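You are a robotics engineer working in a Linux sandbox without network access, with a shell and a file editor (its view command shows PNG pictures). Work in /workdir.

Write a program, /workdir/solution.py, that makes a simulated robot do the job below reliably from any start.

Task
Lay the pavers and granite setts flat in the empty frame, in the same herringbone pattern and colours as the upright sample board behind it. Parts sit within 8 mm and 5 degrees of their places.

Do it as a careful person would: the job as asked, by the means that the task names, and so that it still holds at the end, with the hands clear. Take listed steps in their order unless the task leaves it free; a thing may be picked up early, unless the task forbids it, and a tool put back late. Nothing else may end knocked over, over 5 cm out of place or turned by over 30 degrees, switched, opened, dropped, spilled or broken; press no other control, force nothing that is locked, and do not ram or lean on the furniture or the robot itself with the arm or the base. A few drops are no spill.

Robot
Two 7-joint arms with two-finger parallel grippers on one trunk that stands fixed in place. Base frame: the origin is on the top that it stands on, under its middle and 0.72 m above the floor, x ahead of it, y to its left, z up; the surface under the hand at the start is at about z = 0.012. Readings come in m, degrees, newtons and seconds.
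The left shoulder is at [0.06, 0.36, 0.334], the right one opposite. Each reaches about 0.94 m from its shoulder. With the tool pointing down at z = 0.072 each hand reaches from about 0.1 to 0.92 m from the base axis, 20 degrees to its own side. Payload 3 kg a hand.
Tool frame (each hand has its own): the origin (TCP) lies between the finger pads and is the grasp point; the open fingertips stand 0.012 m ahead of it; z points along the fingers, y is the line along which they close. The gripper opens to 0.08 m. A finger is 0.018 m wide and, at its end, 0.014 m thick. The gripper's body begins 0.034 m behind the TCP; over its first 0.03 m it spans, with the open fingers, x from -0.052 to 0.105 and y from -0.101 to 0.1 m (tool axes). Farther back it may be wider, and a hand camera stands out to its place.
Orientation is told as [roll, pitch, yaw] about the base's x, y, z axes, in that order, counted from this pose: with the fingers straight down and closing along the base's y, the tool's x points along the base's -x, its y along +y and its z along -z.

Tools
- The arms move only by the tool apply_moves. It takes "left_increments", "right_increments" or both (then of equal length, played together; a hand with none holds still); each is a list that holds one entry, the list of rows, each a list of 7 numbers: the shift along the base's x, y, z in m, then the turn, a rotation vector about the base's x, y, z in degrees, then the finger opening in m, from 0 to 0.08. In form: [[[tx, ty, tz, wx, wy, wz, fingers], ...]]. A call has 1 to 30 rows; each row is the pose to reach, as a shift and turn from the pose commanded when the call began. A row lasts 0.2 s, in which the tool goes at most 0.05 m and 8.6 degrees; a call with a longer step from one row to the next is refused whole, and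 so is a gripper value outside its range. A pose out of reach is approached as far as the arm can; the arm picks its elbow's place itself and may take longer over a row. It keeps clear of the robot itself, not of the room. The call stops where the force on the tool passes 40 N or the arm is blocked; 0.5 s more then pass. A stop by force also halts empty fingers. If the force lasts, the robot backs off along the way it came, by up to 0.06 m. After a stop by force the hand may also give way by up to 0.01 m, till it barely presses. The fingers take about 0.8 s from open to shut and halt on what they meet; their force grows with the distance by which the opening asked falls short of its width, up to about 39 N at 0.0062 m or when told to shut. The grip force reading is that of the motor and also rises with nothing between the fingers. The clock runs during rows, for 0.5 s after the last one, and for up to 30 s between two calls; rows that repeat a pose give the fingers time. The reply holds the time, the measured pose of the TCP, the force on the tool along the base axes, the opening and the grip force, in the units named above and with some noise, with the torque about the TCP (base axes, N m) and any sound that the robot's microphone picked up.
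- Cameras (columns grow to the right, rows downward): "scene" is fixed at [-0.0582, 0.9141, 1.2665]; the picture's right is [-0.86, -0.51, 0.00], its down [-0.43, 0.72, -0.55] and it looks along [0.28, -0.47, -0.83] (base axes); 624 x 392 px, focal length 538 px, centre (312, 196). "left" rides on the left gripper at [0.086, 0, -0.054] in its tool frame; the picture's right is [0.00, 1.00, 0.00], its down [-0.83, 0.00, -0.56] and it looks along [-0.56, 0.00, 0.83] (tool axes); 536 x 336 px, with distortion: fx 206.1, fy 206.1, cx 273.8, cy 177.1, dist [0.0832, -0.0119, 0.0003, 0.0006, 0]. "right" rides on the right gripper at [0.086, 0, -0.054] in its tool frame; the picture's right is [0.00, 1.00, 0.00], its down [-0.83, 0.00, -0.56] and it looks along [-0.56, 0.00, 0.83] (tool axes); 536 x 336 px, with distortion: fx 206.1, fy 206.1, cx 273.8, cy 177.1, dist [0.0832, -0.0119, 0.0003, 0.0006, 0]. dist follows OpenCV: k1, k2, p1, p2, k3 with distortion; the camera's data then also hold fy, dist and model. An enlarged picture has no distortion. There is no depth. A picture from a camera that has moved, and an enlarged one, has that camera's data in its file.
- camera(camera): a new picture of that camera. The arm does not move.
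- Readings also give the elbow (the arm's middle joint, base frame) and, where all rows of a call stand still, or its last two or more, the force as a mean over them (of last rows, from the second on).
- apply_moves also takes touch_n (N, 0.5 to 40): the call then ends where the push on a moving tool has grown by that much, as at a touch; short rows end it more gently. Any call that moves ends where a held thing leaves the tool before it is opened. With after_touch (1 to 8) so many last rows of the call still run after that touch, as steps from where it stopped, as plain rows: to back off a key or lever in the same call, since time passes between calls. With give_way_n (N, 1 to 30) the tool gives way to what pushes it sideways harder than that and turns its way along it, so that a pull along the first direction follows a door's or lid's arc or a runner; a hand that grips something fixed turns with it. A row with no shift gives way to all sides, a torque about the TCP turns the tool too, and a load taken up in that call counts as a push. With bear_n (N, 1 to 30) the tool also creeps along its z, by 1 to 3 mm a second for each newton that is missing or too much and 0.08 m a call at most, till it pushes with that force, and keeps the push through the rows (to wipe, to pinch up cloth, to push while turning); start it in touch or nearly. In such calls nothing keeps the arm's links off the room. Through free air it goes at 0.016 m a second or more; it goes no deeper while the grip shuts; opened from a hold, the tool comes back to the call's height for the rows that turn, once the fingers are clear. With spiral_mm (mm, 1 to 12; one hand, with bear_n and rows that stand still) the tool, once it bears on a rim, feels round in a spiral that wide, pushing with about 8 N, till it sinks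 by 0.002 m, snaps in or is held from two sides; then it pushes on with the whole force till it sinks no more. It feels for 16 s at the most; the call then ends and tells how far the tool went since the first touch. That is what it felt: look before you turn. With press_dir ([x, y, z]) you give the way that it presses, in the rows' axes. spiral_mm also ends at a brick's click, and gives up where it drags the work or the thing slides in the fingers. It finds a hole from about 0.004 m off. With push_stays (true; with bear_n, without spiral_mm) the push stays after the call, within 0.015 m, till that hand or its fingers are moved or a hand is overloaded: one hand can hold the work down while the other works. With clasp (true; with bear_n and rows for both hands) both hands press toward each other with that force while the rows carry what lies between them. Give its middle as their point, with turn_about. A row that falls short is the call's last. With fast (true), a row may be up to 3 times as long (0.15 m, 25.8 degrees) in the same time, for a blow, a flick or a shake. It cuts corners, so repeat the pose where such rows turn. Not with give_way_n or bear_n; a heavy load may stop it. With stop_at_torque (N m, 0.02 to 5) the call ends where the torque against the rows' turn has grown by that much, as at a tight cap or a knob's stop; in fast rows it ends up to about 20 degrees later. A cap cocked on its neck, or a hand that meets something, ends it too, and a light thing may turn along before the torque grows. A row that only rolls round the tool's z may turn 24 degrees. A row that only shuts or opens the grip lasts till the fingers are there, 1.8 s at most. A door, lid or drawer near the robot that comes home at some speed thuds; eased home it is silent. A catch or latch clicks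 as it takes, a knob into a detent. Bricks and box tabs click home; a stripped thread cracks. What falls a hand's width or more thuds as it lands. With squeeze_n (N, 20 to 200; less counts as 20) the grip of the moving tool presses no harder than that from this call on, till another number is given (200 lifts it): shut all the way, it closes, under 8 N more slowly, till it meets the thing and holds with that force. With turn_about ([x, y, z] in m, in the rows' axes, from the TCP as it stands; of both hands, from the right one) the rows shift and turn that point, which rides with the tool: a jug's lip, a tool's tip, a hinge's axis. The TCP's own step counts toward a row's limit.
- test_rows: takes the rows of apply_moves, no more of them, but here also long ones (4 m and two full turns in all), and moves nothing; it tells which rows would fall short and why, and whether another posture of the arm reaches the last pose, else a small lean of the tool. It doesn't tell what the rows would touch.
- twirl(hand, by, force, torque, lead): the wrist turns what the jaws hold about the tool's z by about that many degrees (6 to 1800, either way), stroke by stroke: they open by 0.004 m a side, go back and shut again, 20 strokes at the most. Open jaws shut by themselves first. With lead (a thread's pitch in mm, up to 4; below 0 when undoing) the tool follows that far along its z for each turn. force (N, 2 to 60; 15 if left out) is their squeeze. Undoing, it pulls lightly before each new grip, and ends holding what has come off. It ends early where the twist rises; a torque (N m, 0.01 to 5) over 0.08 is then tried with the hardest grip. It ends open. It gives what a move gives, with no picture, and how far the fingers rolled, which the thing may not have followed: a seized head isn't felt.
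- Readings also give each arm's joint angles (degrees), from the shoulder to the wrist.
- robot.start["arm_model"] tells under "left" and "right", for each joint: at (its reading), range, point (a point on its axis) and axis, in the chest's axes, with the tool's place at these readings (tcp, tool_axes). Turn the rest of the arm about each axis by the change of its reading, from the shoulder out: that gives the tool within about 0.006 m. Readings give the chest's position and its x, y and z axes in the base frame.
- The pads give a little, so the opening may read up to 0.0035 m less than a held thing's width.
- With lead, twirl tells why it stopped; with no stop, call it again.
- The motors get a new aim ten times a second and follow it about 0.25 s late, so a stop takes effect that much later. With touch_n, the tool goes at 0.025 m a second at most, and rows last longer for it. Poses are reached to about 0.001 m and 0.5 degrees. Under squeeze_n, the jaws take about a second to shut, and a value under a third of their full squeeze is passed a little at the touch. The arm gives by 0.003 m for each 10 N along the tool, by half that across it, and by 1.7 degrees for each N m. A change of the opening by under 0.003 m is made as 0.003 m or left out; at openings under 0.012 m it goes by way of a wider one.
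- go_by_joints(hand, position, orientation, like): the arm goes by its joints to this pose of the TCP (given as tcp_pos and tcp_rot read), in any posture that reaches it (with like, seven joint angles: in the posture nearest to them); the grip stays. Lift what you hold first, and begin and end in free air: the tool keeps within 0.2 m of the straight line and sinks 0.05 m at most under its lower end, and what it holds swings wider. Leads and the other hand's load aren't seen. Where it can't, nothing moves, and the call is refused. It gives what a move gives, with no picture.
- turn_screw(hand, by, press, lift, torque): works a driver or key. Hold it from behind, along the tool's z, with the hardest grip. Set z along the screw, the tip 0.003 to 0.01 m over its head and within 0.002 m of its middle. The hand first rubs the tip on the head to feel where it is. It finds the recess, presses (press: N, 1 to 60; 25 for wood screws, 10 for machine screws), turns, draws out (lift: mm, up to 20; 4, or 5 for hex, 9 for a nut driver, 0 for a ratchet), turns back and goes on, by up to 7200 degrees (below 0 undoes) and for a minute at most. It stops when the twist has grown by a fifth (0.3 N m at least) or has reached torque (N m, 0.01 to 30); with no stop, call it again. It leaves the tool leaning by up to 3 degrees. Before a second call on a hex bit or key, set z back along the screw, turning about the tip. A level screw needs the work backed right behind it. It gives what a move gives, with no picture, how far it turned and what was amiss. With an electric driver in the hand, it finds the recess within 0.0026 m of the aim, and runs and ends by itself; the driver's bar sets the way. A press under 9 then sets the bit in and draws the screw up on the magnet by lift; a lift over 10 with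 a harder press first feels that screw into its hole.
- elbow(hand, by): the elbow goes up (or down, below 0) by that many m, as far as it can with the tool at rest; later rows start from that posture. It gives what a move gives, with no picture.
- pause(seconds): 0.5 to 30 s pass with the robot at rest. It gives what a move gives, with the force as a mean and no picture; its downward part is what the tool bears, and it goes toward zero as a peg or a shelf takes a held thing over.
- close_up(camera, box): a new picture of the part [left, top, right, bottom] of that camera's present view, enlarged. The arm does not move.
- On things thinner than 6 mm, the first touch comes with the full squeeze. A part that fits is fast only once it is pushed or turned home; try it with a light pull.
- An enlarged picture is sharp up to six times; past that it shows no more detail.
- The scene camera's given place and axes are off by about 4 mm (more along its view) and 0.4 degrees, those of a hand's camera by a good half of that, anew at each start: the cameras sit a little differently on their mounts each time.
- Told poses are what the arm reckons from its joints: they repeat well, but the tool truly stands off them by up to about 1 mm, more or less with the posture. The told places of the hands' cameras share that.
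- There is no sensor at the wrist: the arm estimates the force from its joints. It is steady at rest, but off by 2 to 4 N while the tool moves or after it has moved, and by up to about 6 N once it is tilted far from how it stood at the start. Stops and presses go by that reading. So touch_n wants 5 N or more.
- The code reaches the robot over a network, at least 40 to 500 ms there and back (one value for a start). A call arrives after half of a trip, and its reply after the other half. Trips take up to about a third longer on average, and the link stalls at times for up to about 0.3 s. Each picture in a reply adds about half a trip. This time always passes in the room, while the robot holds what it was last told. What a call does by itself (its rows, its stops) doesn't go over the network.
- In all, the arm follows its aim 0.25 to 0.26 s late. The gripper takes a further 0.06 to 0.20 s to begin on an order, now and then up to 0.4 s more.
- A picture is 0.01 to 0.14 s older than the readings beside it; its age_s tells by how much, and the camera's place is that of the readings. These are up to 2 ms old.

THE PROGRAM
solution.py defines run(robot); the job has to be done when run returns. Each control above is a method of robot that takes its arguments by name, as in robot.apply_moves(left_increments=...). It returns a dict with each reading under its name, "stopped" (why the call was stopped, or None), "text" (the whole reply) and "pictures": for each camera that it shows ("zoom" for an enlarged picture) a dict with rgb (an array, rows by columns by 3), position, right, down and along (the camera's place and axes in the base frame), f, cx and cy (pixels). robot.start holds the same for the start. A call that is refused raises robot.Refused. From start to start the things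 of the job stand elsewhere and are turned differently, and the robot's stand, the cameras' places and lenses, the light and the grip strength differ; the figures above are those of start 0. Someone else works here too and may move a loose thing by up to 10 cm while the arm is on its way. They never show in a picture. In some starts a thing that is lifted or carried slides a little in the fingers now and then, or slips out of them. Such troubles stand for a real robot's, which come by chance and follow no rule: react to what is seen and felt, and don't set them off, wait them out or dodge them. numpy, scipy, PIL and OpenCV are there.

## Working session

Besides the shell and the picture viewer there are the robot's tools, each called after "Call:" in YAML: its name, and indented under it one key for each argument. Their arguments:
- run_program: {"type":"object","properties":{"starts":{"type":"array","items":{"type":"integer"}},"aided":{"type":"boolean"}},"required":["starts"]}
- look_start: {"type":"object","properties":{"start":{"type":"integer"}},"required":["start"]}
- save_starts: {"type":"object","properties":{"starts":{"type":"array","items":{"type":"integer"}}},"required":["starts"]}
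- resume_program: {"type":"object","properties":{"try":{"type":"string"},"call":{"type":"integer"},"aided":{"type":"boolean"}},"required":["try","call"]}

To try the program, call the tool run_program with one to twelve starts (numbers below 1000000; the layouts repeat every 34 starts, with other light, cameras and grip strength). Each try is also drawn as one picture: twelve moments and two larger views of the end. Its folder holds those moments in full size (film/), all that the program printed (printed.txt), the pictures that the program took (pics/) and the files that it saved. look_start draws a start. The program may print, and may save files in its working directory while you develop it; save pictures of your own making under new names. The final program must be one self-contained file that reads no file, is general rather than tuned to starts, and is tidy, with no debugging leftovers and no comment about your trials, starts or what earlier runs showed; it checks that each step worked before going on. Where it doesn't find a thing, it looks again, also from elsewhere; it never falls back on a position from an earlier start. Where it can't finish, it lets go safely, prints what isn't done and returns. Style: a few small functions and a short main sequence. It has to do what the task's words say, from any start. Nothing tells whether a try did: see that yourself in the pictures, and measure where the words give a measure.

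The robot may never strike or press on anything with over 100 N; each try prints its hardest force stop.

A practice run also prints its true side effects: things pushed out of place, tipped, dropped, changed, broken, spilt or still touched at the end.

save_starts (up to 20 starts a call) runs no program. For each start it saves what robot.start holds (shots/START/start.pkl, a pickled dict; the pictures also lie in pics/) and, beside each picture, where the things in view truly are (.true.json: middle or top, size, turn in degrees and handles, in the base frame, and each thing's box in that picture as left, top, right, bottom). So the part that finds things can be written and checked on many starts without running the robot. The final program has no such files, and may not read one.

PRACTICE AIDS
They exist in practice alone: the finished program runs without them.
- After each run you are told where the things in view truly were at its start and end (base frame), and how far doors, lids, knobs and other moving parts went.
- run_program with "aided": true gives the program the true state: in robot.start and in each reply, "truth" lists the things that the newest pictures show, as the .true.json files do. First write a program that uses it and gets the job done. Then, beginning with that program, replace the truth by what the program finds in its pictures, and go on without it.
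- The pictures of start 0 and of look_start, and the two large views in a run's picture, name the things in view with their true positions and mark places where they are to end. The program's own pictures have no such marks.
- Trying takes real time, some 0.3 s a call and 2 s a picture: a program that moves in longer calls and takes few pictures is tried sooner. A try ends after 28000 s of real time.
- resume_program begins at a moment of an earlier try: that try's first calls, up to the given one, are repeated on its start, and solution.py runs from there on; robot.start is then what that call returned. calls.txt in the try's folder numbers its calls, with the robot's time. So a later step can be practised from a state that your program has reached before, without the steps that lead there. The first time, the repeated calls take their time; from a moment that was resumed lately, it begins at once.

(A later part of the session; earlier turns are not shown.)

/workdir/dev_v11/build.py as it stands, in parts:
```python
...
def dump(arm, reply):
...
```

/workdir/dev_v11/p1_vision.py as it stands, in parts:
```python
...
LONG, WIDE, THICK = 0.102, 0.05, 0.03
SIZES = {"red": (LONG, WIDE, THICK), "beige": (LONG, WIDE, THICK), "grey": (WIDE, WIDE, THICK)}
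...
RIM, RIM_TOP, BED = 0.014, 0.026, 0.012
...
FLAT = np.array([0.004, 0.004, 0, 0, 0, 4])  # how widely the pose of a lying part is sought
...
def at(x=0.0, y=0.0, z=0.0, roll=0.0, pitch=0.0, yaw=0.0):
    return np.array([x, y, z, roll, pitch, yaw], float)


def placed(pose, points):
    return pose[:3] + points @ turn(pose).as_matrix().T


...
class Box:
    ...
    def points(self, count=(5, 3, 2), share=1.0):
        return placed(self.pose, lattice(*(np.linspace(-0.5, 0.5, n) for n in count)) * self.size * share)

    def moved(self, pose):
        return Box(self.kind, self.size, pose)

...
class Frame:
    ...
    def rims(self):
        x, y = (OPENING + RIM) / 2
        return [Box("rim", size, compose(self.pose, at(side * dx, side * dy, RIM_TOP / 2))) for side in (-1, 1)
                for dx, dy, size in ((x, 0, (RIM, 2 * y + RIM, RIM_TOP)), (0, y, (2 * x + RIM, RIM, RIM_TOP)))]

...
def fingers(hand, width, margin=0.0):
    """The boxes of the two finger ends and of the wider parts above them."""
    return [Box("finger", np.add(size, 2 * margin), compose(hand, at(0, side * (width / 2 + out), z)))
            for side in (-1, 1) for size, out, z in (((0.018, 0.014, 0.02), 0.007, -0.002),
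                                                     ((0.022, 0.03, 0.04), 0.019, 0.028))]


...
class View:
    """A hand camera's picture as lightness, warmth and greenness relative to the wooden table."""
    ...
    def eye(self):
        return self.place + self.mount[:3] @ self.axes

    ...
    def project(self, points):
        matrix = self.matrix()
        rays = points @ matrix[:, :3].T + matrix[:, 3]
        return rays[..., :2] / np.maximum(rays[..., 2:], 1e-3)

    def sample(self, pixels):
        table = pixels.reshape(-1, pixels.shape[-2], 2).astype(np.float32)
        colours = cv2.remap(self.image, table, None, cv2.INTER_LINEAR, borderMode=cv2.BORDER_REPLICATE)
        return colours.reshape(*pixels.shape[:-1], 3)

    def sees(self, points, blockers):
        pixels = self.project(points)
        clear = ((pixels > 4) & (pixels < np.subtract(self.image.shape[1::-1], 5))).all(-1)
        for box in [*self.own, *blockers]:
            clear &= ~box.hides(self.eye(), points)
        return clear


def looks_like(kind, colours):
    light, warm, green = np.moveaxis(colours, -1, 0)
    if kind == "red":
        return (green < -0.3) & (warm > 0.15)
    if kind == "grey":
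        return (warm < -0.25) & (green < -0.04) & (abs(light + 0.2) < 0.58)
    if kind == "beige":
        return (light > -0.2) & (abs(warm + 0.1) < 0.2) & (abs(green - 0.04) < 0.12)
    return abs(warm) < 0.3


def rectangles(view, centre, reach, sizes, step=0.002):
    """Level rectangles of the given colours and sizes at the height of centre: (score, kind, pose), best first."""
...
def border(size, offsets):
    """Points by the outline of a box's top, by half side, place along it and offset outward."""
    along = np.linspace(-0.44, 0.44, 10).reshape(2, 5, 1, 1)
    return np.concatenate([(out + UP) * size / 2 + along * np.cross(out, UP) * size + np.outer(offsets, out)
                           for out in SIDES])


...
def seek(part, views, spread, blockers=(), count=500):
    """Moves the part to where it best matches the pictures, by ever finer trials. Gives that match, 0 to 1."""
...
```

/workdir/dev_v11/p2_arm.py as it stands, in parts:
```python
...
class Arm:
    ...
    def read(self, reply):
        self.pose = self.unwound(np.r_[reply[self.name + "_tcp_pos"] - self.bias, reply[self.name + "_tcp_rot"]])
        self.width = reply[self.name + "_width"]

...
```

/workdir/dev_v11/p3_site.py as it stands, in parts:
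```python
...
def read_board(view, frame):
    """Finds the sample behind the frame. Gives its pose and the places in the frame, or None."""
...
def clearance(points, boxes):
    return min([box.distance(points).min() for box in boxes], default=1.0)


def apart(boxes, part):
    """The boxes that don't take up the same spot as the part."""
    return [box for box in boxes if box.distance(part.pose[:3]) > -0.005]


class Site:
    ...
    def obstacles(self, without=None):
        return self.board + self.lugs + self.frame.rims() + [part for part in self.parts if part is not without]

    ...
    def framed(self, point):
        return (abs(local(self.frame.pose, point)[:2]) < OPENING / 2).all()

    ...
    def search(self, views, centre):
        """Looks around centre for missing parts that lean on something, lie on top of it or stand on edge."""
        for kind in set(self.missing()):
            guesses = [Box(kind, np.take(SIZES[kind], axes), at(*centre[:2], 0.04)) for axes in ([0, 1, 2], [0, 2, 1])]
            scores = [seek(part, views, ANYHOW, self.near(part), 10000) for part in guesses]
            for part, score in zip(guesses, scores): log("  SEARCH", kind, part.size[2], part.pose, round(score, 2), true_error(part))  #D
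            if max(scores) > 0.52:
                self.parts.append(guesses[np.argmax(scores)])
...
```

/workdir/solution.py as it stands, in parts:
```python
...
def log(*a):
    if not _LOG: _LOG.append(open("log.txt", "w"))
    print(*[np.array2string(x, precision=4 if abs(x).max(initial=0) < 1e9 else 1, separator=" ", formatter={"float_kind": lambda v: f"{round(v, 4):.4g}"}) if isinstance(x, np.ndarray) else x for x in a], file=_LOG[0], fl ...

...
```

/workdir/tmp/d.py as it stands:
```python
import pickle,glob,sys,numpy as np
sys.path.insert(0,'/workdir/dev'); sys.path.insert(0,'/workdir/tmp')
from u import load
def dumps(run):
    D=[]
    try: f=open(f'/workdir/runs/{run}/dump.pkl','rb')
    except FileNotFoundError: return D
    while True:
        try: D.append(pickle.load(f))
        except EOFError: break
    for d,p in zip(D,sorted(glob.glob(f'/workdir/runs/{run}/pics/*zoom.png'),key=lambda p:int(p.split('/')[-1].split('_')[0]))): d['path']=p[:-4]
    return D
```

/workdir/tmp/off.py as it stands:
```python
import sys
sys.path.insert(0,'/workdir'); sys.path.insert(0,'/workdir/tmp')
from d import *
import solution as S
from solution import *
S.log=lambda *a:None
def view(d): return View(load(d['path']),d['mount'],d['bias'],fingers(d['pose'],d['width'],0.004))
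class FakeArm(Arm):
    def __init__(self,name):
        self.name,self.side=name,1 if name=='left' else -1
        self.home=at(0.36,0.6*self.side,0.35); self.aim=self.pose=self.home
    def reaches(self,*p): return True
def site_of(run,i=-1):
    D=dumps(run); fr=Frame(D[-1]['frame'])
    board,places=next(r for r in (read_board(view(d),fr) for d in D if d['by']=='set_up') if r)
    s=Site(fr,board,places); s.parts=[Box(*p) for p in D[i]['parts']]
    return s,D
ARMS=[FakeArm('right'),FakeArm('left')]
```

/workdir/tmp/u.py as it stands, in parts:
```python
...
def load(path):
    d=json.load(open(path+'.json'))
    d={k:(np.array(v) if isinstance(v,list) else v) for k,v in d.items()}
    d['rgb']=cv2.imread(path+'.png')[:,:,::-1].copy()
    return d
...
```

```bash
cd /workdir/tmp && ls ../runs/037_start283/pics | head -4; cat > cams.py <<'E'
import glob,cv2,numpy as np,re,pickle,os
def stat(f):
    im=cv2.imread(f)[:,:,::-1].astype(np.float32); r,g,b=np.log(im+8).transpose(2,0,1)
    w=r-b; gr=2*g-r-b; m=(w>0.2)&(w<0.7)&(abs(gr)<0.2)
    med=np.median(im[m],0); L=(r+g+b)/3
    fine=L-cv2.GaussianBlur(L,(0,0),1); noise=1.48*np.median(abs(fine[m]))
    e=lambda s:np.percentile(np.hypot(*np.gradient(cv2.GaussianBlur(L,(0,0),s) if s else L)),99.5)
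    return np.r_[med,np.median(w[m]),np.median(gr[m]),(im[...,0][m]>=250).mean(),noise*100,e(0)/e(2),m.mean()]
R={}
for f in sorted(glob.glob('../shots/*/pics/000_[lr]*.png')+glob.glob('../runs/*/pics/000_[lr]*.png')):
    n=int(re.search(r'(\d+)/pics',f)[1]); k=(n,f.split('_')[-1][0])
    if k not in R: R[k]=stat(f)
ran={int(re.search(r'start(\d+)',f)[1]) for f in glob.glob('../runs/0*') if int(f.split('/')[-1][:3])>=14}
K=list(R); A=np.array([R[k] for k in K]); print(len(K))
np.set_printoptions(precision=2,suppress=True,linewidth=170)
for j,name in enumerate('R G B warm green clip noise sharp share'.split()):
    o=np.argsort(A[:,j]); f=lambda i:f"{K[i][0]}{K[i][1]}{'*' if K[i][0] in ran else ''}:{A[i,j]:.2f}"
    print(name,np.median(A[:,j]).round(2),'| low',*map(f,o[:5]),'| high',*map(f,o[::-1][:6]))
print({k:R[k] for k in R if k[0]==283})
E
python3 cams.py
```

```text
000_left.json
000_left.png
000_right.json
000_right.png
254
R 183.0 | low 83l*:130.00 231l*:145.00 335l:145.00 42l*:146.00 41l*:148.00 | high 283r*:249.00 337r:245.00 14r*:239.00 32l*:231.00 356r:231.00 59l*:226.00
G 155.0 | low 83l*:110.00 42l*:124.00 335l:125.00 231l*:125.00 327r:127.00 | high 337r:208.00 283r*:200.00 14r*:194.00 32l*:193.00 353r:192.00 59l*:189.00
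B 127.0 | low 83l*:94.00 327r:97.00 335l:98.00 106r*:99.00 64r*:100.00 | high 283r*:164.00 353r:161.00 337r:161.00 31r*:157.00 32l*:156.00 341l:156.00
warm 0.37 | low 46l*:0.25 290r*:0.25 46r*:0.26 301r*:0.26 31r*:0.27 | high 357r:0.52 358r:0.50 94l*:0.48 327r:0.48 30l*:0.48 116l*:0.48
green 0.03 | low 31r*:-0.05 10r*:-0.05 33r*:-0.03 196l*:-0.03 320r:-0.03 | high 215r*:0.11 340l:0.10 337l:0.09 44l*:0.09 128r*:0.09 344l:0.09
clip 0.0 | low 1l*:0.00 0l*:0.00 10r*:0.00 10l*:0.00 11l:0.00 | high 283r*:0.50 337r:0.44 14r*:0.37 59l*:0.29 356r:0.28 353r:0.25
noise 0.99 | low 14r*:0.51 341l:0.59 8l*:0.62 55r*:0.64 65l*:0.65 | high 5r:1.89 61l*:1.69 343l:1.69 231l*:1.67 29r*:1.65 54l*:1.64
sharp 2.76 | low 85l*:1.95 341l:1.95 31r*:1.97 8l*:1.98 11r:1.98 | high 1r*:4.50 1l*:4.20 209r*:3.96 116r*:3.85 8r*:3.83 23r*:3.82
share 0.59 | low 46l*:0.40 301r*:0.41 231l*:0.42 110l*:0.43 274l*:0.44 | high 0r*:0.73 321r:0.72 358r:0.72 342r:0.71 322r:0.71 35r*:0.70
{(283, 'l'): array([181.  , 152.  , 124.  ,   0.35,   0.02,   0.  ,   1.26,   3.37,   0.5 ]), (283, 'r'): array([249.  , 200.  , 164.  ,   0.38,  -0.02,   0.5 ,   0.83,   3.68,   0.55])}
```

Call:
save_starts:
  starts: [283,215,360,361,362,363,364,365,366,367,368,369,370,371,372,373,374,375,376,377]

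```text
shots/283: start.pkl, pics/000_scene.true.json, pics/000_right.true.json, pics/000_left.true.json
shots/215: start.pkl, pics/000_scene.true.json, pics/000_right.true.json, pics/000_left.true.json
shots/360: start.pkl, pics/000_scene.true.json, pics/000_right.true.json, pics/000_left.true.json
shots/361: start.pkl, pics/000_scene.true.json, pics/000_right.true.json, pics/000_left.true.json
shots/362: start.pkl, pics/000_scene.true.json, pics/000_right.true.json, pics/000_left.true.json
shots/363: start.pkl, pics/000_scene.true.json, pics/000_right.true.json, pics/000_left.true.json
shots/364: start.pkl, pics/000_scene.true.json, pics/000_right.true.json, pics/000_left.true.json
shots/365: start.pkl, pics/000_scene.true.json, pics/000_right.true.json, pics/000_left.true.json
shots/366: start.pkl, pics/000_scene.true.json, pics/000_right.true.json, pics/000_left.true.json
shots/367: start.pkl, pics/000_scene.true.json, pics/000_right.true.json, pics/000_left.true.json
shots/368: start.pkl, pics/000_scene.true.json, pics/000_right.true.json, pics/000_left.true.json
shots/369: start.pkl, pics/000_scene.true.json, pics/000_right.true.json, pics/000_left.true.json
shots/370: start.pkl, pics/000_scene.true.json, pics/000_right.true.json, pics/000_left.true.json
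shots/371: start.pkl, pics/000_scene.true.json, pics/000_right.true.json, pics/000_left.true.json
shots/372: start.pkl, pics/000_scene.true.json, pics/000_right.true.json, pics/000_left.true.json
shots/373: start.pkl, pics/000_scene.true.json, pics/000_right.true.json, pics/000_left.true.json
shots/374: start.pkl, pics/000_scene.true.json, pics/000_right.true.json, pics/000_left.true.json
shots/375: start.pkl, pics/000_scene.true.json, pics/000_right.true.json, pics/000_left.true.json
shots/376: start.pkl, pics/000_scene.true.json, pics/000_right.true.json, pics/000_left.true.json
shots/377: start.pkl, pics/000_scene.true.json, pics/000_right.true.json, pics/000_left.true.json
```

```bash
cd /workdir/tmp && cat > clip.py <<'E'
from off import *
from bz import tb
def declip(v,rgb,lim=250):
    r,g,b=np.log(rgb.astype(np.float32)+8).transpose(2,0,1)
    wood=(r-b>0.2)&(r-b<0.7)&(abs(2*g-r-b)<0.2)&(rgb[...,0]<lim)
    r,g=(np.where(c<np.log(lim+8),c,np.maximum(c,b+np.median((c-b)[wood]))) for c in(r,g))
    image=np.dstack([(r+g+b)/3,r-b,2*g-r-b])
    wood=(r-b>0.2)&(r-b<0.7)&(abs(2*g-r-b)<0.2)
    v.image=(image-np.median(image[wood],axis=0)).astype(np.float32)
    return v
if __name__=='__main__':
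  np.set_printoptions(precision=2,suppress=True,linewidth=200)
  for run,hand in (('037_start283','right'),('037_start283','left'),('014_start14','right'),('030_start59','left'),('025_start83','left')):
    try: s,D=site_of(run)
    except Exception as e: print(run,e); continue
    out={}
    for i,d in enumerate(D):
        if d['hand']!=hand or 'path' not in d: continue
        rgb=load(d['path'])['rgb']
        V=[view(d),declip(view(d),rgb),declip(view(d),rgb,243)]
        if d['by']=='set_up': print('board',[bool(read_board(v,s.frame)) for v in V])
        if d['by'] not in('survey','approach','check'): continue
        T=[b for b in map(tb,d['truth']) if b]; s.parts=T; v=V[0]
        for p in T:
            if v.sees(p.points()[1::2],apart(s.obstacles(),p)).mean()>0.75 and np.linalg.norm(p.pose[:2]-d['pose'][:2])<(0.3 if d['by']=='survey' else 0.15) and (p.kind=='beige' or i%3==0):
                pts=border(p.size,[-0.009])
                for j,w in enumerate(V):
                    core=w.sample(w.project(placed(p.pose,pts.reshape(-1,3))[None])).reshape(8,5,3).mean(1)
                    q=p.moved(p.pose); sc=seek(q,[w],FLAT,s.board+s.frame.rims(),200)
                    out.setdefault((p.kind,j),[]).append(np.r_[core.mean(0),looks_like(p.kind,core).mean(),sc,np.linalg.norm((q.pose-p.pose)[:2])*1e3])
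    for k in sorted(out):
        a=np.array(out[k]); print(run,hand,k,len(a),'lo',a[:,:3].min(0),'hi',a[:,:3].max(0),'ok',a[:,3].mean().round(2),'score',np.percentile(a[:,4],[0,5,50]),'mm',np.percentile(a[:,5],[50,100]))
E
ls -d ../runs/*start59 ../runs/*start83 ../runs/*start14; time python3 clip.py
```

```text
../runs/014_start14
../runs/025_start83
../runs/029_start59
board [False, True, True]
board [False, True, True]
board [False, True, True]
037_start283 right ('beige', 0) 125 lo [ 0.07 -0.36 -0.12] hi [ 0.29 -0.01  0.22] ok 0.59 score [0.1  0.22 0.57] mm [ 1.24 12.75]
037_start283 right ('beige', 1) 125 lo [ 0.05 -0.04 -0.06] hi [0.35 0.01 0.08] ok 1.0 score [0.47 0.64 0.83] mm [0.65 2.88]
037_start283 right ('beige', 2) 125 lo [ 0.05 -0.03 -0.06] hi [0.35 0.01 0.07] ok 1.0 score [0.44 0.61 0.83] mm [0.66 2.9 ]
037_start283 right ('grey', 0) 23 lo [-0.15 -0.51 -0.26] hi [ 0.17 -0.31 -0.08] ok 1.0 score [0.66 0.7  0.8 ] mm [0.65 1.67]
037_start283 right ('grey', 1) 23 lo [-0.26 -0.54 -0.12] hi [ 0.07 -0.27 -0.07] ok 0.97 score [0.61 0.64 0.8 ] mm [ 0.93 12.21]
037_start283 right ('grey', 2) 23 lo [-0.27 -0.55 -0.15] hi [ 0.09 -0.18 -0.07] ok 0.95 score [0.5  0.65 0.8 ] mm [ 0.96 12.53]
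037_start283 right ('red', 0) 30 lo [-0.36  0.28 -0.6 ] hi [-0.09  0.48 -0.35] ok 0.99 score [0.57 0.74 0.83] mm [0.93 1.86]
037_start283 right ('red', 1) 30 lo [-0.46  0.17 -0.49] hi [-0.21  0.39 -0.25] ok 0.91 score [0.21 0.37 0.83] mm [0.97 8.69]
037_start283 right ('red', 2) 30 lo [-0.46  0.16 -0.48] hi [-0.22  0.38 -0.25] ok 0.91 score [0.21 0.34 0.83] mm [0.9  8.59]
board [True, True, True]
037_start283 left ('beige', 0) 65 lo [ 0.04 -0.08  0.03] hi [0.34 0.01 0.06] ok 1.0 score [0.7  0.72 0.85] mm [0.68 1.46]
037_start283 left ('beige', 1) 65 lo [ 0.04 -0.08  0.01] hi [0.34 0.01 0.06] ok 1.0 score [0.7  0.73 0.85] mm [0.68 1.46]
037_start283 left ('beige', 2) 65 lo [ 0.04 -0.08 -0.01] hi [0.34 0.01 0.06] ok 1.0 score [0.7  0.73 0.85] mm [0.68 1.46]
037_start283 left ('grey', 0) 14 lo [-0.29 -0.52 -0.14] hi [ 0.11 -0.45 -0.1 ] ok 1.0 score [0.7  0.72 0.85] mm [0.99 1.3 ]
037_start283 left ('grey', 1) 14 lo [-0.29 -0.52 -0.14] hi [ 0.11 -0.45 -0.1 ] ok 1.0 score [0.7  0.72 0.85] mm [0.99 1.3 ]
037_start283 left ('grey', 2) 14 lo [-0.29 -0.52 -0.14] hi [ 0.11 -0.45 -0.1 ] ok 1.0 score [0.7  0.72 0.85] mm [0.99 1.3 ]
037_start283 left ('red', 0) 28 lo [-0.5   0.34 -0.55] hi [-0.18  0.44 -0.48] ok 1.0 score [0.76 0.76 0.85] mm [0.85 1.8 ]
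037_start283 left ('red', 1) 28 lo [-0.5   0.34 -0.55] hi [-0.18  0.44 -0.48] ok 1.0 score [0.76 0.76 0.85] mm [0.83 1.8 ]
037_start283 left ('red', 2) 28 lo [-0.5   0.34 -0.55] hi [-0.18  0.44 -0.48] ok 1.0 score [0.76 0.76 0.85] mm [0.81 1.8 ]
board [True, True, True]
014_start14 right ('beige', 0) 31 lo [-0.04 -0.24  0.01] hi [0.41 0.02 0.15] ok 1.0 score [0.57 0.58 0.75] mm [0.72 2.05]
014_start14 right ('beige', 1) 31 lo [-0.04 -0.1  -0.05] hi [0.41 0.02 0.08] ok 1.0 score [0.59 0.59 0.75] mm [0.68 1.88]
014_start14 right ('beige', 2) 31 lo [-0.04 -0.05 -0.06] hi [0.44 0.02 0.05] ok 1.0 score [0.57 0.6  0.75] mm [0.66 2.05]
014_start14 right ('grey', 0) 6 lo [-0.33 -0.5  -0.15] hi [-0.04 -0.42 -0.11] ok 1.0 score [0.68 0.69 0.77] mm [0.74 1.53]
014_start14 right ('grey', 1) 6 lo [-0.35 -0.51 -0.13] hi [-0.06 -0.42 -0.1 ] ok 1.0 score [0.68 0.69 0.77] mm [0.74 1.53]
014_start14 right ('grey', 2) 6 lo [-0.35 -0.52 -0.12] hi [-0.06 -0.42 -0.1 ] ok 1.0 score [0.68 0.69 0.77] mm [0.74 1.53]
014_start14 right ('red', 0) 11 lo [-0.43  0.36 -0.52] hi [-0.17  0.48 -0.45] ok 1.0 score [0.67 0.69 0.78] mm [0.71 3.32]
014_start14 right ('red', 1) 11 lo [-0.43  0.33 -0.51] hi [-0.17  0.48 -0.44] ok 1.0 score [0.67 0.69 0.78] mm [0.64 3.28]
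014_start14 right ('red', 2) 11 lo [-0.43  0.33 -0.51] hi [-0.17  0.47 -0.44] ok 1.0 score [0.67 0.69 0.78] mm [0.71 3.31]
030_start59 list index out of range
025_start83 left ('beige', 0) 14 lo [ 0.02 -0.09  0.03] hi [ 0.29 -0.03  0.05] ok 1.0 score [0.67 0.69 0.79] mm [1.3  2.02]
025_start83 left ('beige', 1) 14 lo [ 0.02 -0.09  0.03] hi [ 0.29 -0.03  0.05] ok 1.0 score [0.67 0.69 0.79] mm [1.3  2.02]
025_start83 left ('beige', 2) 14 lo [ 0.02 -0.09  0.03] hi [ 0.29 -0.03  0.05] ok 1.0 score [0.67 0.69 0.79] mm [1.3  2.02]
025_start83 left ('grey', 0) 3 lo [-0.13 -0.53 -0.13] hi [-0.08 -0.49 -0.11] ok 1.0 score [0.71 0.73 0.87] mm [0.64 2.4 ]
025_start83 left ('grey', 1) 3 lo [-0.13 -0.53 -0.13] hi [-0.08 -0.49 -0.11] ok 1.0 score [0.71 0.73 0.87] mm [0.64 2.4 ]
025_start83 left ('grey', 2) 3 lo [-0.13 -0.53 -0.13] hi [-0.08 -0.49 -0.11] ok 1.0 score [0.71 0.73 0.87] mm [0.64 2.4 ]
025_start83 left ('red', 0) 8 lo [-0.49  0.36 -0.55] hi [-0.11  0.43 -0.51] ok 1.0 score [0.75 0.76 0.81] mm [0.92 2.54]
025_start83 left ('red', 1) 8 lo [-0.49  0.36 -0.55] hi [-0.11  0.43 -0.51] ok 1.0 score [0.75 0.76 0.81] mm [0.92 2.54]
025_start83 left ('red', 2) 8 lo [-0.49  0.36 -0.55] hi [-0.11  0.43 -0.51] ok 1.0 score [0.75 0.76 0.81] mm [0.92 2.54]
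real	0m52.536s
user	0m49.559s
sys	0m0.716s
```

```bash
cd /workdir/tmp && cat > clip2.py <<'E'
from off import *
from bz import tb
import multiprocessing as mp
MIX=np.float32([[1/3,1,-1],[1/3,0,2],[1/3,-1,-1]])
def declip(v,rgb):
    logs=v.image@np.linalg.inv(MIX)
    v.image=(np.where(rgb<250,logs,np.maximum(logs,logs[...,2:]))@MIX).astype(np.float32); return v
old=S.looks_like
def wide(kind,c):
    light,warm,green=np.moveaxis(c,-1,0)
    return old(kind,c)|((light>0.05)&(abs(warm+0.2)<0.22)&(abs(green-0.07)<0.2)) if kind=='beige' else old(kind,c)
def one(a):
    run,hand,gain=a
    s,D=site_of(run); out={}; txt=[]
    for i,d in enumerate(D):
        if d['hand']!=hand or 'path' not in d or d['by'] not in('survey','approach','check','set_up'): continue
        if run.endswith('283') and i%2 and i>8: continue
        pic=load(d['path']); pic['rgb']=rgb=np.clip(pic['rgb']*gain,0,255).astype('u1')
        mk=lambda:View(pic,d['mount'],d['bias'],fingers(d['pose'],d['width'],0.004))
        V=[(mk(),old),(declip(mk(),rgb),old),(mk(),wide)]
        if d['by']=='set_up':
            r=[]
            for v,f in V:
                S.looks_like=f; b=read_board(v,s.frame); r.append(bool(b) and sorted((p.kind,*p.pose) for p in b[1])==sorted((p.kind,*p.pose) for p in s.places))
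            txt.append(f'board {r}'); continue
        T=[b for b in map(tb,d['truth']) if b]; s.parts=T; v=V[0][0]
        c=v.eye()-v.axes[2]*v.eye()[2]/v.axes[2,2] if d['by']=='survey' else d['pose'][:3]; reach=0.24 if d['by']=='survey' else 0.13
        def sight(p): return v.sees(p.points()[1::2],apart(s.obstacles(),p)).mean()>0.75 and abs(p.pose[:2]-c[:2]).max()<reach
        for j,(w,f) in enumerate(V):
            S.looks_like=f
            for p in T:
                if sight(p):
                    q=p.moved(p.pose); sc=seek(q,[w],FLAT,s.board+s.frame.rims(),200)
                    out.setdefault((p.kind,j),[]).append([sc,np.linalg.norm((q.pose-p.pose)[:2])*1e3])
            for level in(0,BED):
                for sc,k,p in rectangles(w,np.r_[c[:2],level+THICK],reach,SIZES):
                    b=Box(k,SIZES[k],p-at(z=THICK/2))
                    if k=='beige' and s.framed(p[:3])==(level==BED) and sight(b) and clearance(b.points(share=0.7),s.obstacles())>0:
                        out.setdefault(('neg',j),[]).append([seek(b,[w],FLAT,s.board+s.frame.rims(),200),0])
    S.looks_like=old
    for k in sorted(out):
        b=np.array(out[k]); txt.append(f"{k} {len(b)} score {np.percentile(b[:,0],[50,95,100] if k[0]=='neg' else [0,5,50]).round(2)} mm {np.percentile(b[:,1],[50,95,100]).round(1)}")
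    return f'== {a}\n'+'\n'.join(txt)
if __name__=='__main__':
    with mp.Pool(2) as P:
        for t in P.imap(one,[('037_start283','right',1.0),('037_start215','right',1.5),('037_start274','left',1.45),('037_start301','right',1.45)]): print(t,flush=True)
E
time timeout 570 python3 clip2.py
```

```text
== ('037_start283', 'right', 1.0)
board [False, True, True]
board [False, True, True]
board [False, True, True]
('beige', 0) 67 score [0.1  0.24 0.55] mm [ 1.2  8.5 11. ]
('beige', 1) 67 score [0.45 0.61 0.82] mm [0.7 1.4 2.8]
('beige', 2) 67 score [0.46 0.65 0.83] mm [0.7 1.4 2.5]
('grey', 0) 33 score [0.68 0.69 0.82] mm [0.8 1.5 1.7]
('grey', 1) 33 score [0.4  0.69 0.82] mm [0.9 1.7 2. ]
('grey', 2) 33 score [0.68 0.69 0.82] mm [0.8 1.5 1.7]
('neg', 0) 82 score [0.28 0.4  0.5 ] mm [0. 0. 0.]
('neg', 1) 41 score [0.3  0.4  0.47] mm [0. 0. 0.]
('neg', 2) 115 score [0.28 0.39 0.5 ] mm [0. 0. 0.]
('red', 0) 46 score [0.74 0.75 0.83] mm [0.9 1.4 1.5]
('red', 1) 46 score [0.74 0.75 0.83] mm [0.8 1.5 1.6]
('red', 2) 46 score [0.74 0.75 0.83] mm [0.9 1.4 1.5]
== ('037_start215', 'right', 1.5)
board [False, True, True]
('beige', 0) 44 score [0.13 0.15 0.59] mm [ 1.4  5.2 14.7]
('beige', 1) 44 score [0.37 0.63 0.79] mm [0.8 1.5 2.3]
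('beige', 2) 44 score [0.23 0.65 0.78] mm [0.9 1.7 2.3]
('grey', 0) 32 score [0.61 0.62 0.75] mm [1.  1.6 1.9]
('grey', 1) 32 score [0.47 0.49 0.75] mm [ 1.1  2.5 10.2]
('grey', 2) 32 score [0.61 0.62 0.75] mm [1.  1.6 1.9]
('neg', 0) 167 score [0.32 0.46 0.6 ] mm [0. 0. 0.]
('neg', 1) 129 score [0.33 0.49 0.59] mm [0. 0. 0.]
('neg', 2) 189 score [0.31 0.46 0.6 ] mm [0. 0. 0.]
('red', 0) 46 score [0.32 0.6  0.79] mm [0.9 5.5 6.9]
('red', 1) 46 score [0.35 0.6  0.78] mm [1.  5.9 7.7]
('red', 2) 46 score [0.32 0.6  0.79] mm [0.9 5.5 6.9]
== ('037_start274', 'left', 1.45)
('beige', 0) 26 score [0.26 0.31 0.68] mm [ 1.   3.7 14. ]
('beige', 1) 26 score [0.62 0.64 0.81] mm [1.  1.8 2.6]
('beige', 2) 26 score [0.66 0.67 0.81] mm [1.  1.8 2.7]
('grey', 0) 19 score [0.6  0.64 0.71] mm [1.3 2.4 2.5]
('grey', 1) 19 score [0.65 0.65 0.71] mm [1.4 2.4 2.5]
('grey', 2) 19 score [0.6  0.64 0.71] mm [1.3 2.4 2.5]
('neg', 0) 146 score [0.3  0.43 0.46] mm [0. 0. 0.]
('neg', 1) 75 score [0.33 0.43 0.46] mm [0. 0. 0.]
('neg', 2) 152 score [0.3  0.43 0.46] mm [0. 0. 0.]
('red', 0) 41 score [0.71 0.71 0.77] mm [1.  1.8 2.4]
('red', 1) 41 score [0.71 0.71 0.77] mm [1.  1.8 2.4]
('red', 2) 41 score [0.71 0.71 0.77] mm [1.  1.8 2.4]
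== ('037_start301', 'right', 1.45)
board [False, True, True]
('beige', 0) 28 score [0.22 0.42 0.82] mm [ 0.7  2.6 12. ]
('beige', 1) 28 score [0.57 0.62 0.83] mm [0.7 1.4 1.5]
('beige', 2) 28 score [0.63 0.65 0.82] mm [0.7 1.3 1.5]
('grey', 0) 25 score [0.21 0.21 0.69] mm [ 0.7 11.5 12.4]
('grey', 1) 25 score [0.19 0.2  0.69] mm [ 0.9 10.9 14.6]
('grey', 2) 25 score [0.21 0.21 0.69] mm [ 0.7 11.5 12.4]
('neg', 0) 118 score [0.29 0.41 0.52] mm [0. 0. 0.]
('neg', 1) 99 score [0.33 0.48 0.63] mm [0. 0. 0.]
('neg', 2) 125 score [0.3  0.41 0.51] mm [0. 0. 0.]
('red', 0) 28 score [0.18 0.26 0.78] mm [1.  5.2 6. ]
('red', 1) 28 score [0.19 0.26 0.78] mm [1.2 5.3 6.1]
('red', 2) 28 score [0.18 0.26 0.78] mm [1.  5.2 6. ]
real	1m30.055s
user	2m48.170s
sys	0m0.585s
```

```bash
cd /workdir && python3 - <<'E'
f='/workdir/dev/p1_vision.py'; s=open(f).read()
a='''        return (light > -0.2) & (abs(warm + 0.1) < 0.2) & (abs(green - 0.04) < 0.12)
'''
b='''        washed_out = (light > 0.05) & (abs(warm + 0.2) < 0.22) & (abs(green - 0.07) < 0.2)
        return washed_out | (light > -0.2) & (abs(warm + 0.1) < 0.2) & (abs(green - 0.04) < 0.12)
'''
assert s.count(a)==1; open(f,'w').write(s.replace(a,b))
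E
python3 dev/build.py; cd tmp; cat > mask.py <<'E'
from off import *
from bz import tb
import glob, multiprocessing as mp
MASKS=[lambda w,g:(w>0.2)&(w<0.7)&(abs(g)<0.2), lambda w,g:(w>0.12)&(w<0.7)&(abs(g)<0.2), lambda w,g:(w+g>0.15)&(w<0.7)&(abs(g)<0.25)]
def one(a):
    n,hand=a; run=[r for r in sorted(glob.glob(f'../runs/*start{n}/dump.pkl'))][-1].split('/')[-2]
    s,D=site_of(run); out={}; R=[]
    ds=[d for d in D if d['hand']==hand and 'path' in d and d['by'] in('survey','approach','check','set_up')]
    base=np.median([np.median(load(d['path'])['rgb'][...,0]) for d in ds[:8]])
    for d in ds[:40]:
        pic=load(d['path']); v=view(d); T=[b for b in map(tb,d['truth']) if b]; s.parts=T
        c=v.eye()-v.axes[2]*v.eye()[2]/v.axes[2,2] if d['by']=='survey' else d['pose'][:3]; reach=0.24 if d['by']=='survey' else 0.13
        T=[p for p in T if v.sees(p.points()[1::2],apart(s.obstacles(),p)).mean()>0.75 and abs(p.pose[:2]-c[:2]).max()<reach] if d['by']!='set_up' else []
        for gi,gain in enumerate((1,235/base,125/base)):
            r,g,b=np.log(np.clip(pic['rgb']*gain,0,255).astype(np.float32)+8).transpose(2,0,1)
            im=np.dstack([(r+g+b)/3,r-b,2*g-r-b])
            for j,m in enumerate(MASKS):
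                v.image=im-np.median(im[m(im[...,1],im[...,2])],axis=0)
                for p in T:
                    core=v.sample(v.project(placed(p.pose,border(p.size,[-0.009]).reshape(-1,3))[None])).reshape(8,5,3).mean(1)
                    out.setdefault((gi,j,p.kind),[]).append(looks_like(p.kind,core).mean())
    return f'{n}{hand[0]} {base:.0f} '+' || '.join(' '.join('/'.join('%2.0f'%min(99,100*np.mean(out[gi,j,k])) for k in SIZES) for j in range(3)) for gi in range(3))
if __name__=='__main__':
    with mp.Pool(2) as P:
        for t in P.imap(one,[(283,'right'),(14,'right'),(46,'left'),(46,'right'),(290,'right'),(301,'right'),(94,'left'),(215,'right'),(196,'left'),(128,'right'),(44,'left'),(83,'left'),(64,'right'),(274,'left'),(59,'left')]): print(t,flush=True)
E
time timeout 570 python3 mask.py
```

```text
1014 lines
283r 253 99/99/99 99/99/99 99/99/99 || 99/99/99 99/99/99 99/99/99 || 99/99/99 99/99/99 99/99/99
14r 214 99/99/99 99/99/99 99/99/99 || 99/99/99 99/99/99 99/99/99 || 99/99/99 99/99/99 99/99/99
46l 191 99/99/99 99/99/99 99/99/99 || 99/99/97 99/99/99 99/99/99 || 99/99/99 99/99/99 99/99/99
46r 202 99/99/99 99/99/99 99/99/99 || 99/99/97 99/99/97 99/99/98 || 99/99/99 99/99/99 99/99/99
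290r 174 99/99/99 99/99/99 99/99/99 || 99/99/99 99/99/99 99/99/99 || 99/99/99 99/99/99 99/99/99
301r 184 99/99/99 99/99/99 99/99/99 || 99/99/99 99/99/99 99/99/99 || 99/99/99 99/99/99 99/99/99
94l 178 99/99/99 99/99/99 99/99/99 || 99/99/99 99/99/99 99/99/99 || 99/99/99 99/99/99 99/99/99
215r 176 99/99/99 99/99/99 99/99/99 || 99/99/99 99/99/99 99/99/99 || 99/99/99 99/99/99 99/99/99
196l 220 99/99/99 99/99/99 99/99/99 || 99/99/99 99/99/99 99/99/99 || 99/99/99 99/99/99 99/99/99
128r 154 99/99/99 99/99/99 99/99/99 || 98/99/99 99/99/99 99/99/99 || 99/99/99 99/99/99 99/99/99
44l 198 99/99/99 99/99/99 99/99/99 || 99/99/99 99/99/99 99/99/99 || 99/99/99 99/99/99 99/99/99
83l 126 99/99/99 99/99/99 99/99/99 || 99/99/99 99/99/99 99/99/99 || 99/99/99 99/99/99 99/99/99
64r 160 99/99/99 99/99/99 99/99/99 || 99/99/99 99/99/99 99/99/99 || 99/99/99 99/99/99 99/99/99
274l 171 99/99/99 99/99/99 99/99/99 || 99/99/99 99/99/99 99/99/99 || 99/99/99 99/99/99 99/99/99
59l 210 99/99/99 99/99/99 99/99/99 || 99/99/99 99/99/99 99/99/99 || 99/99/99 99/99/99 99/99/99
real	0m30.840s
user	0m56.606s
sys	0m2.032s
```

```bash
cd /workdir/tmp; sed -i 's#(1,235/base,125/base)#(250/base,265/base,280/base)#' mask.py; timeout 570 python3 mask.py
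```

```text
283r 253 99/99/99 99/99/99 99/99/99 || 99/99/99 99/99/99 99/99/99 || 96/99/99 99/99/96 99/99/94
14r 214 99/99/99 99/99/99 99/99/99 || 95/99/99 99/98/99 99/98/99 || 89/93/99 93/98/88 98/97/91
46l 191 99/99/80 99/99/96 99/99/98 || 96/99/54 99/99/76 99/99/81 || 77/99/31 91/99/44 94/99/48
46r 202 96/99/95 97/99/96 97/99/96 || 87/99/84 93/95/93 93/99/94 || 66/99/58 78/99/74 81/99/77
290r 174 99/99/90 99/99/99 99/99/99 || 91/99/62 95/99/75 98/99/88 || 73/99/45 84/99/50 90/99/62
301r 184 96/99/84 99/99/86 99/99/89 || 88/99/68 92/99/72 92/99/74 || 77/99/42 83/99/56 86/99/60
94l 178 99/99/99 99/98/99 99/97/99 || 99/99/99 99/99/99 99/99/99 || 99/99/99 99/98/99 99/96/99
215r 176 99/99/99 99/99/99 99/98/99 || 96/99/99 98/93/99 98/91/99 || 83/99/87 90/91/98 90/90/99
196l 220 99/99/99 99/99/99 99/99/99 || 99/99/99 99/99/99 99/99/99 || 99/99/99 99/98/99 99/96/99
128r 154 92/99/96 94/99/98 95/99/99 || 81/99/88 87/96/94 88/96/96 || 69/99/66 76/96/88 77/99/90
44l 198 99/98/99 99/99/99 99/99/99 || 98/89/99 99/94/99 99/95/99 || 82/74/99 93/89/99 95/98/99
83l 126 99/99/99 99/99/99 99/99/99 || 99/99/87 99/99/89 99/99/94 || 82/99/72 90/99/81 95/99/84
64r 160 99/99/99 99/99/99 99/99/99 || 99/97/99 99/99/99 99/97/99 || 95/94/99 98/97/99 99/91/99
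274l 171 99/99/99 99/99/99 99/99/99 || 98/99/99 99/99/99 99/99/99 || 93/99/80 96/99/89 98/99/95
59l 210 99/99/99 99/99/99 99/99/99 || 85/97/99 90/99/99 97/98/99 || 65/99/99 79/97/99 81/98/98
```

```bash
cd /workdir/tmp; python3 cams.py | cut -c1-200 | head -10; cd ..; grep -n -B4 -A22 "STOP 8" runs/037_start314/log.txt | cut -c1-170 | grep -v "  kept" | head -30
```

```text
290
R 182.5 | low 83l*:130.00 360l:132.00 371l:138.00 335l:145.00 231l*:145.00 | high 283r*:249.00 337r:245.00 14r*:239.00 32l*:231.00 356r:231.00 59l*:226.00
G 155.0 | low 83l*:110.00 360l:113.00 371l:116.00 42l*:124.00 231l*:125.00 | high 337r:208.00 283r*:200.00 14r*:194.00 32l*:193.00 353r:192.00 368l:191.00
B 126.0 | low 371l:89.00 360l:93.00 83l*:94.00 327r:97.00 367l:98.00 | high 283r*:164.00 353r:161.00 337r:161.00 31r*:157.00 368l:157.00 32l*:156.00
warm 0.36 | low 46l*:0.25 290r*:0.25 46r*:0.26 301r*:0.26 31r*:0.27 | high 357r:0.52 358r:0.50 94l*:0.48 327r:0.48 30l*:0.48 116l*:0.48
green 0.03 | low 31r*:-0.05 10r*:-0.05 33r*:-0.03 361l:-0.03 196l*:-0.03 | high 215r*:0.11 340l:0.10 337l:0.09 44l*:0.09 128r*:0.09 344l:0.09
clip 0.0 | low 94r*:0.00 29r*:0.00 30l*:0.00 30r*:0.00 338l:0.00 | high 283r*:0.50 337r:0.44 14r*:0.37 59l*:0.29 356r:0.28 353r:0.25
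noise 1.02 | low 14r*:0.51 341l:0.59 374l:0.61 8l*:0.62 55r*:0.64 | high 5r:1.89 61l*:1.69 343l:1.69 231l*:1.67 29r*:1.65 54l*:1.64
sharp 2.76 | low 85l*:1.95 341l:1.95 31r*:1.97 8l*:1.98 11r:1.98 | high 1r*:4.50 1l*:4.20 209r*:3.96 372l:3.92 116r*:3.85 8r*:3.83
share 0.59 | low 46l*:0.40 301r*:0.41 231l*:0.42 110l*:0.43 274l*:0.44 | high 0r*:0.73 321r:0.72 358r:0.72 342r:0.71 322r:0.71 35r*:0.70
410-  left to [0.6207 0.4197 0.0255 0 0 -23.41] 0 err [0.0339 0.2439 0.5 -0.1 0 0.1135] w 0.0499 [-0.7, 1.9, 3.7]  482.9
411-  picture 65
412-  gripped TRUE [-0.8 -0.7  0.5  0.7] t0
413-  left to [0.6207 0.4197 0.0915 0 0 -23.41] 0 err [-0.5661 0.3439 -0.1 -0.1 0.2 0.1135] w 0.0499 [-0.4, 1.7, -1.6]  484.2
414:  left to [0.4509 0.0461 0.0915 0 0 -0.019] 0 err [17.31 274.8 -0.5 0.5 -0.1 -17.18] w 0.0245 [-1.9, 3.4, 2.0] STOP 8 (left hand): the held thing left the tool; the c
415-SLIPPED [0.4682 0.3209 0.091 0.5 -0.1 -17.2] 0.0245
416-  left to [0.4682 0.3209 0.13 0.5 -0.1 -17.2] 0 err [0.6 -0.2 0 0 0 0] w 0.0 [-0.5, 1.6, 2.0]  488.9
417-  left to [0.4682 0.3209 0.13 0.5 -0.1 -17.2] 0.08 err [0.3 -0.1 -0.1 -0.1 0 0] w 0.0799 [-0.8, 1.7, 1.9]  490.8
418-  picture 66
423-  new beige [0.497 0.3841 0.015 0 0 1.156] 0.77 TRUE [-1.  -0.9  0.   0.2] t0
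424-  left to [0.4982 0.3209 0.16 0 0 0] 0.08 err [0.1 -0.6 0.1 0.2 -0.1 0] w 0.0799 [-2.3, 3.2, 0.7]  493.8
425-  picture 67
431-  left to [0.4682 0.3209 0.16 0 0 -90] 0.08 err [-0.6 0.3 -0.2 -0.3 0 0.2] w 0.0799 [-1.0, 2.3, 1.6]  499.2
432-  picture 68
```

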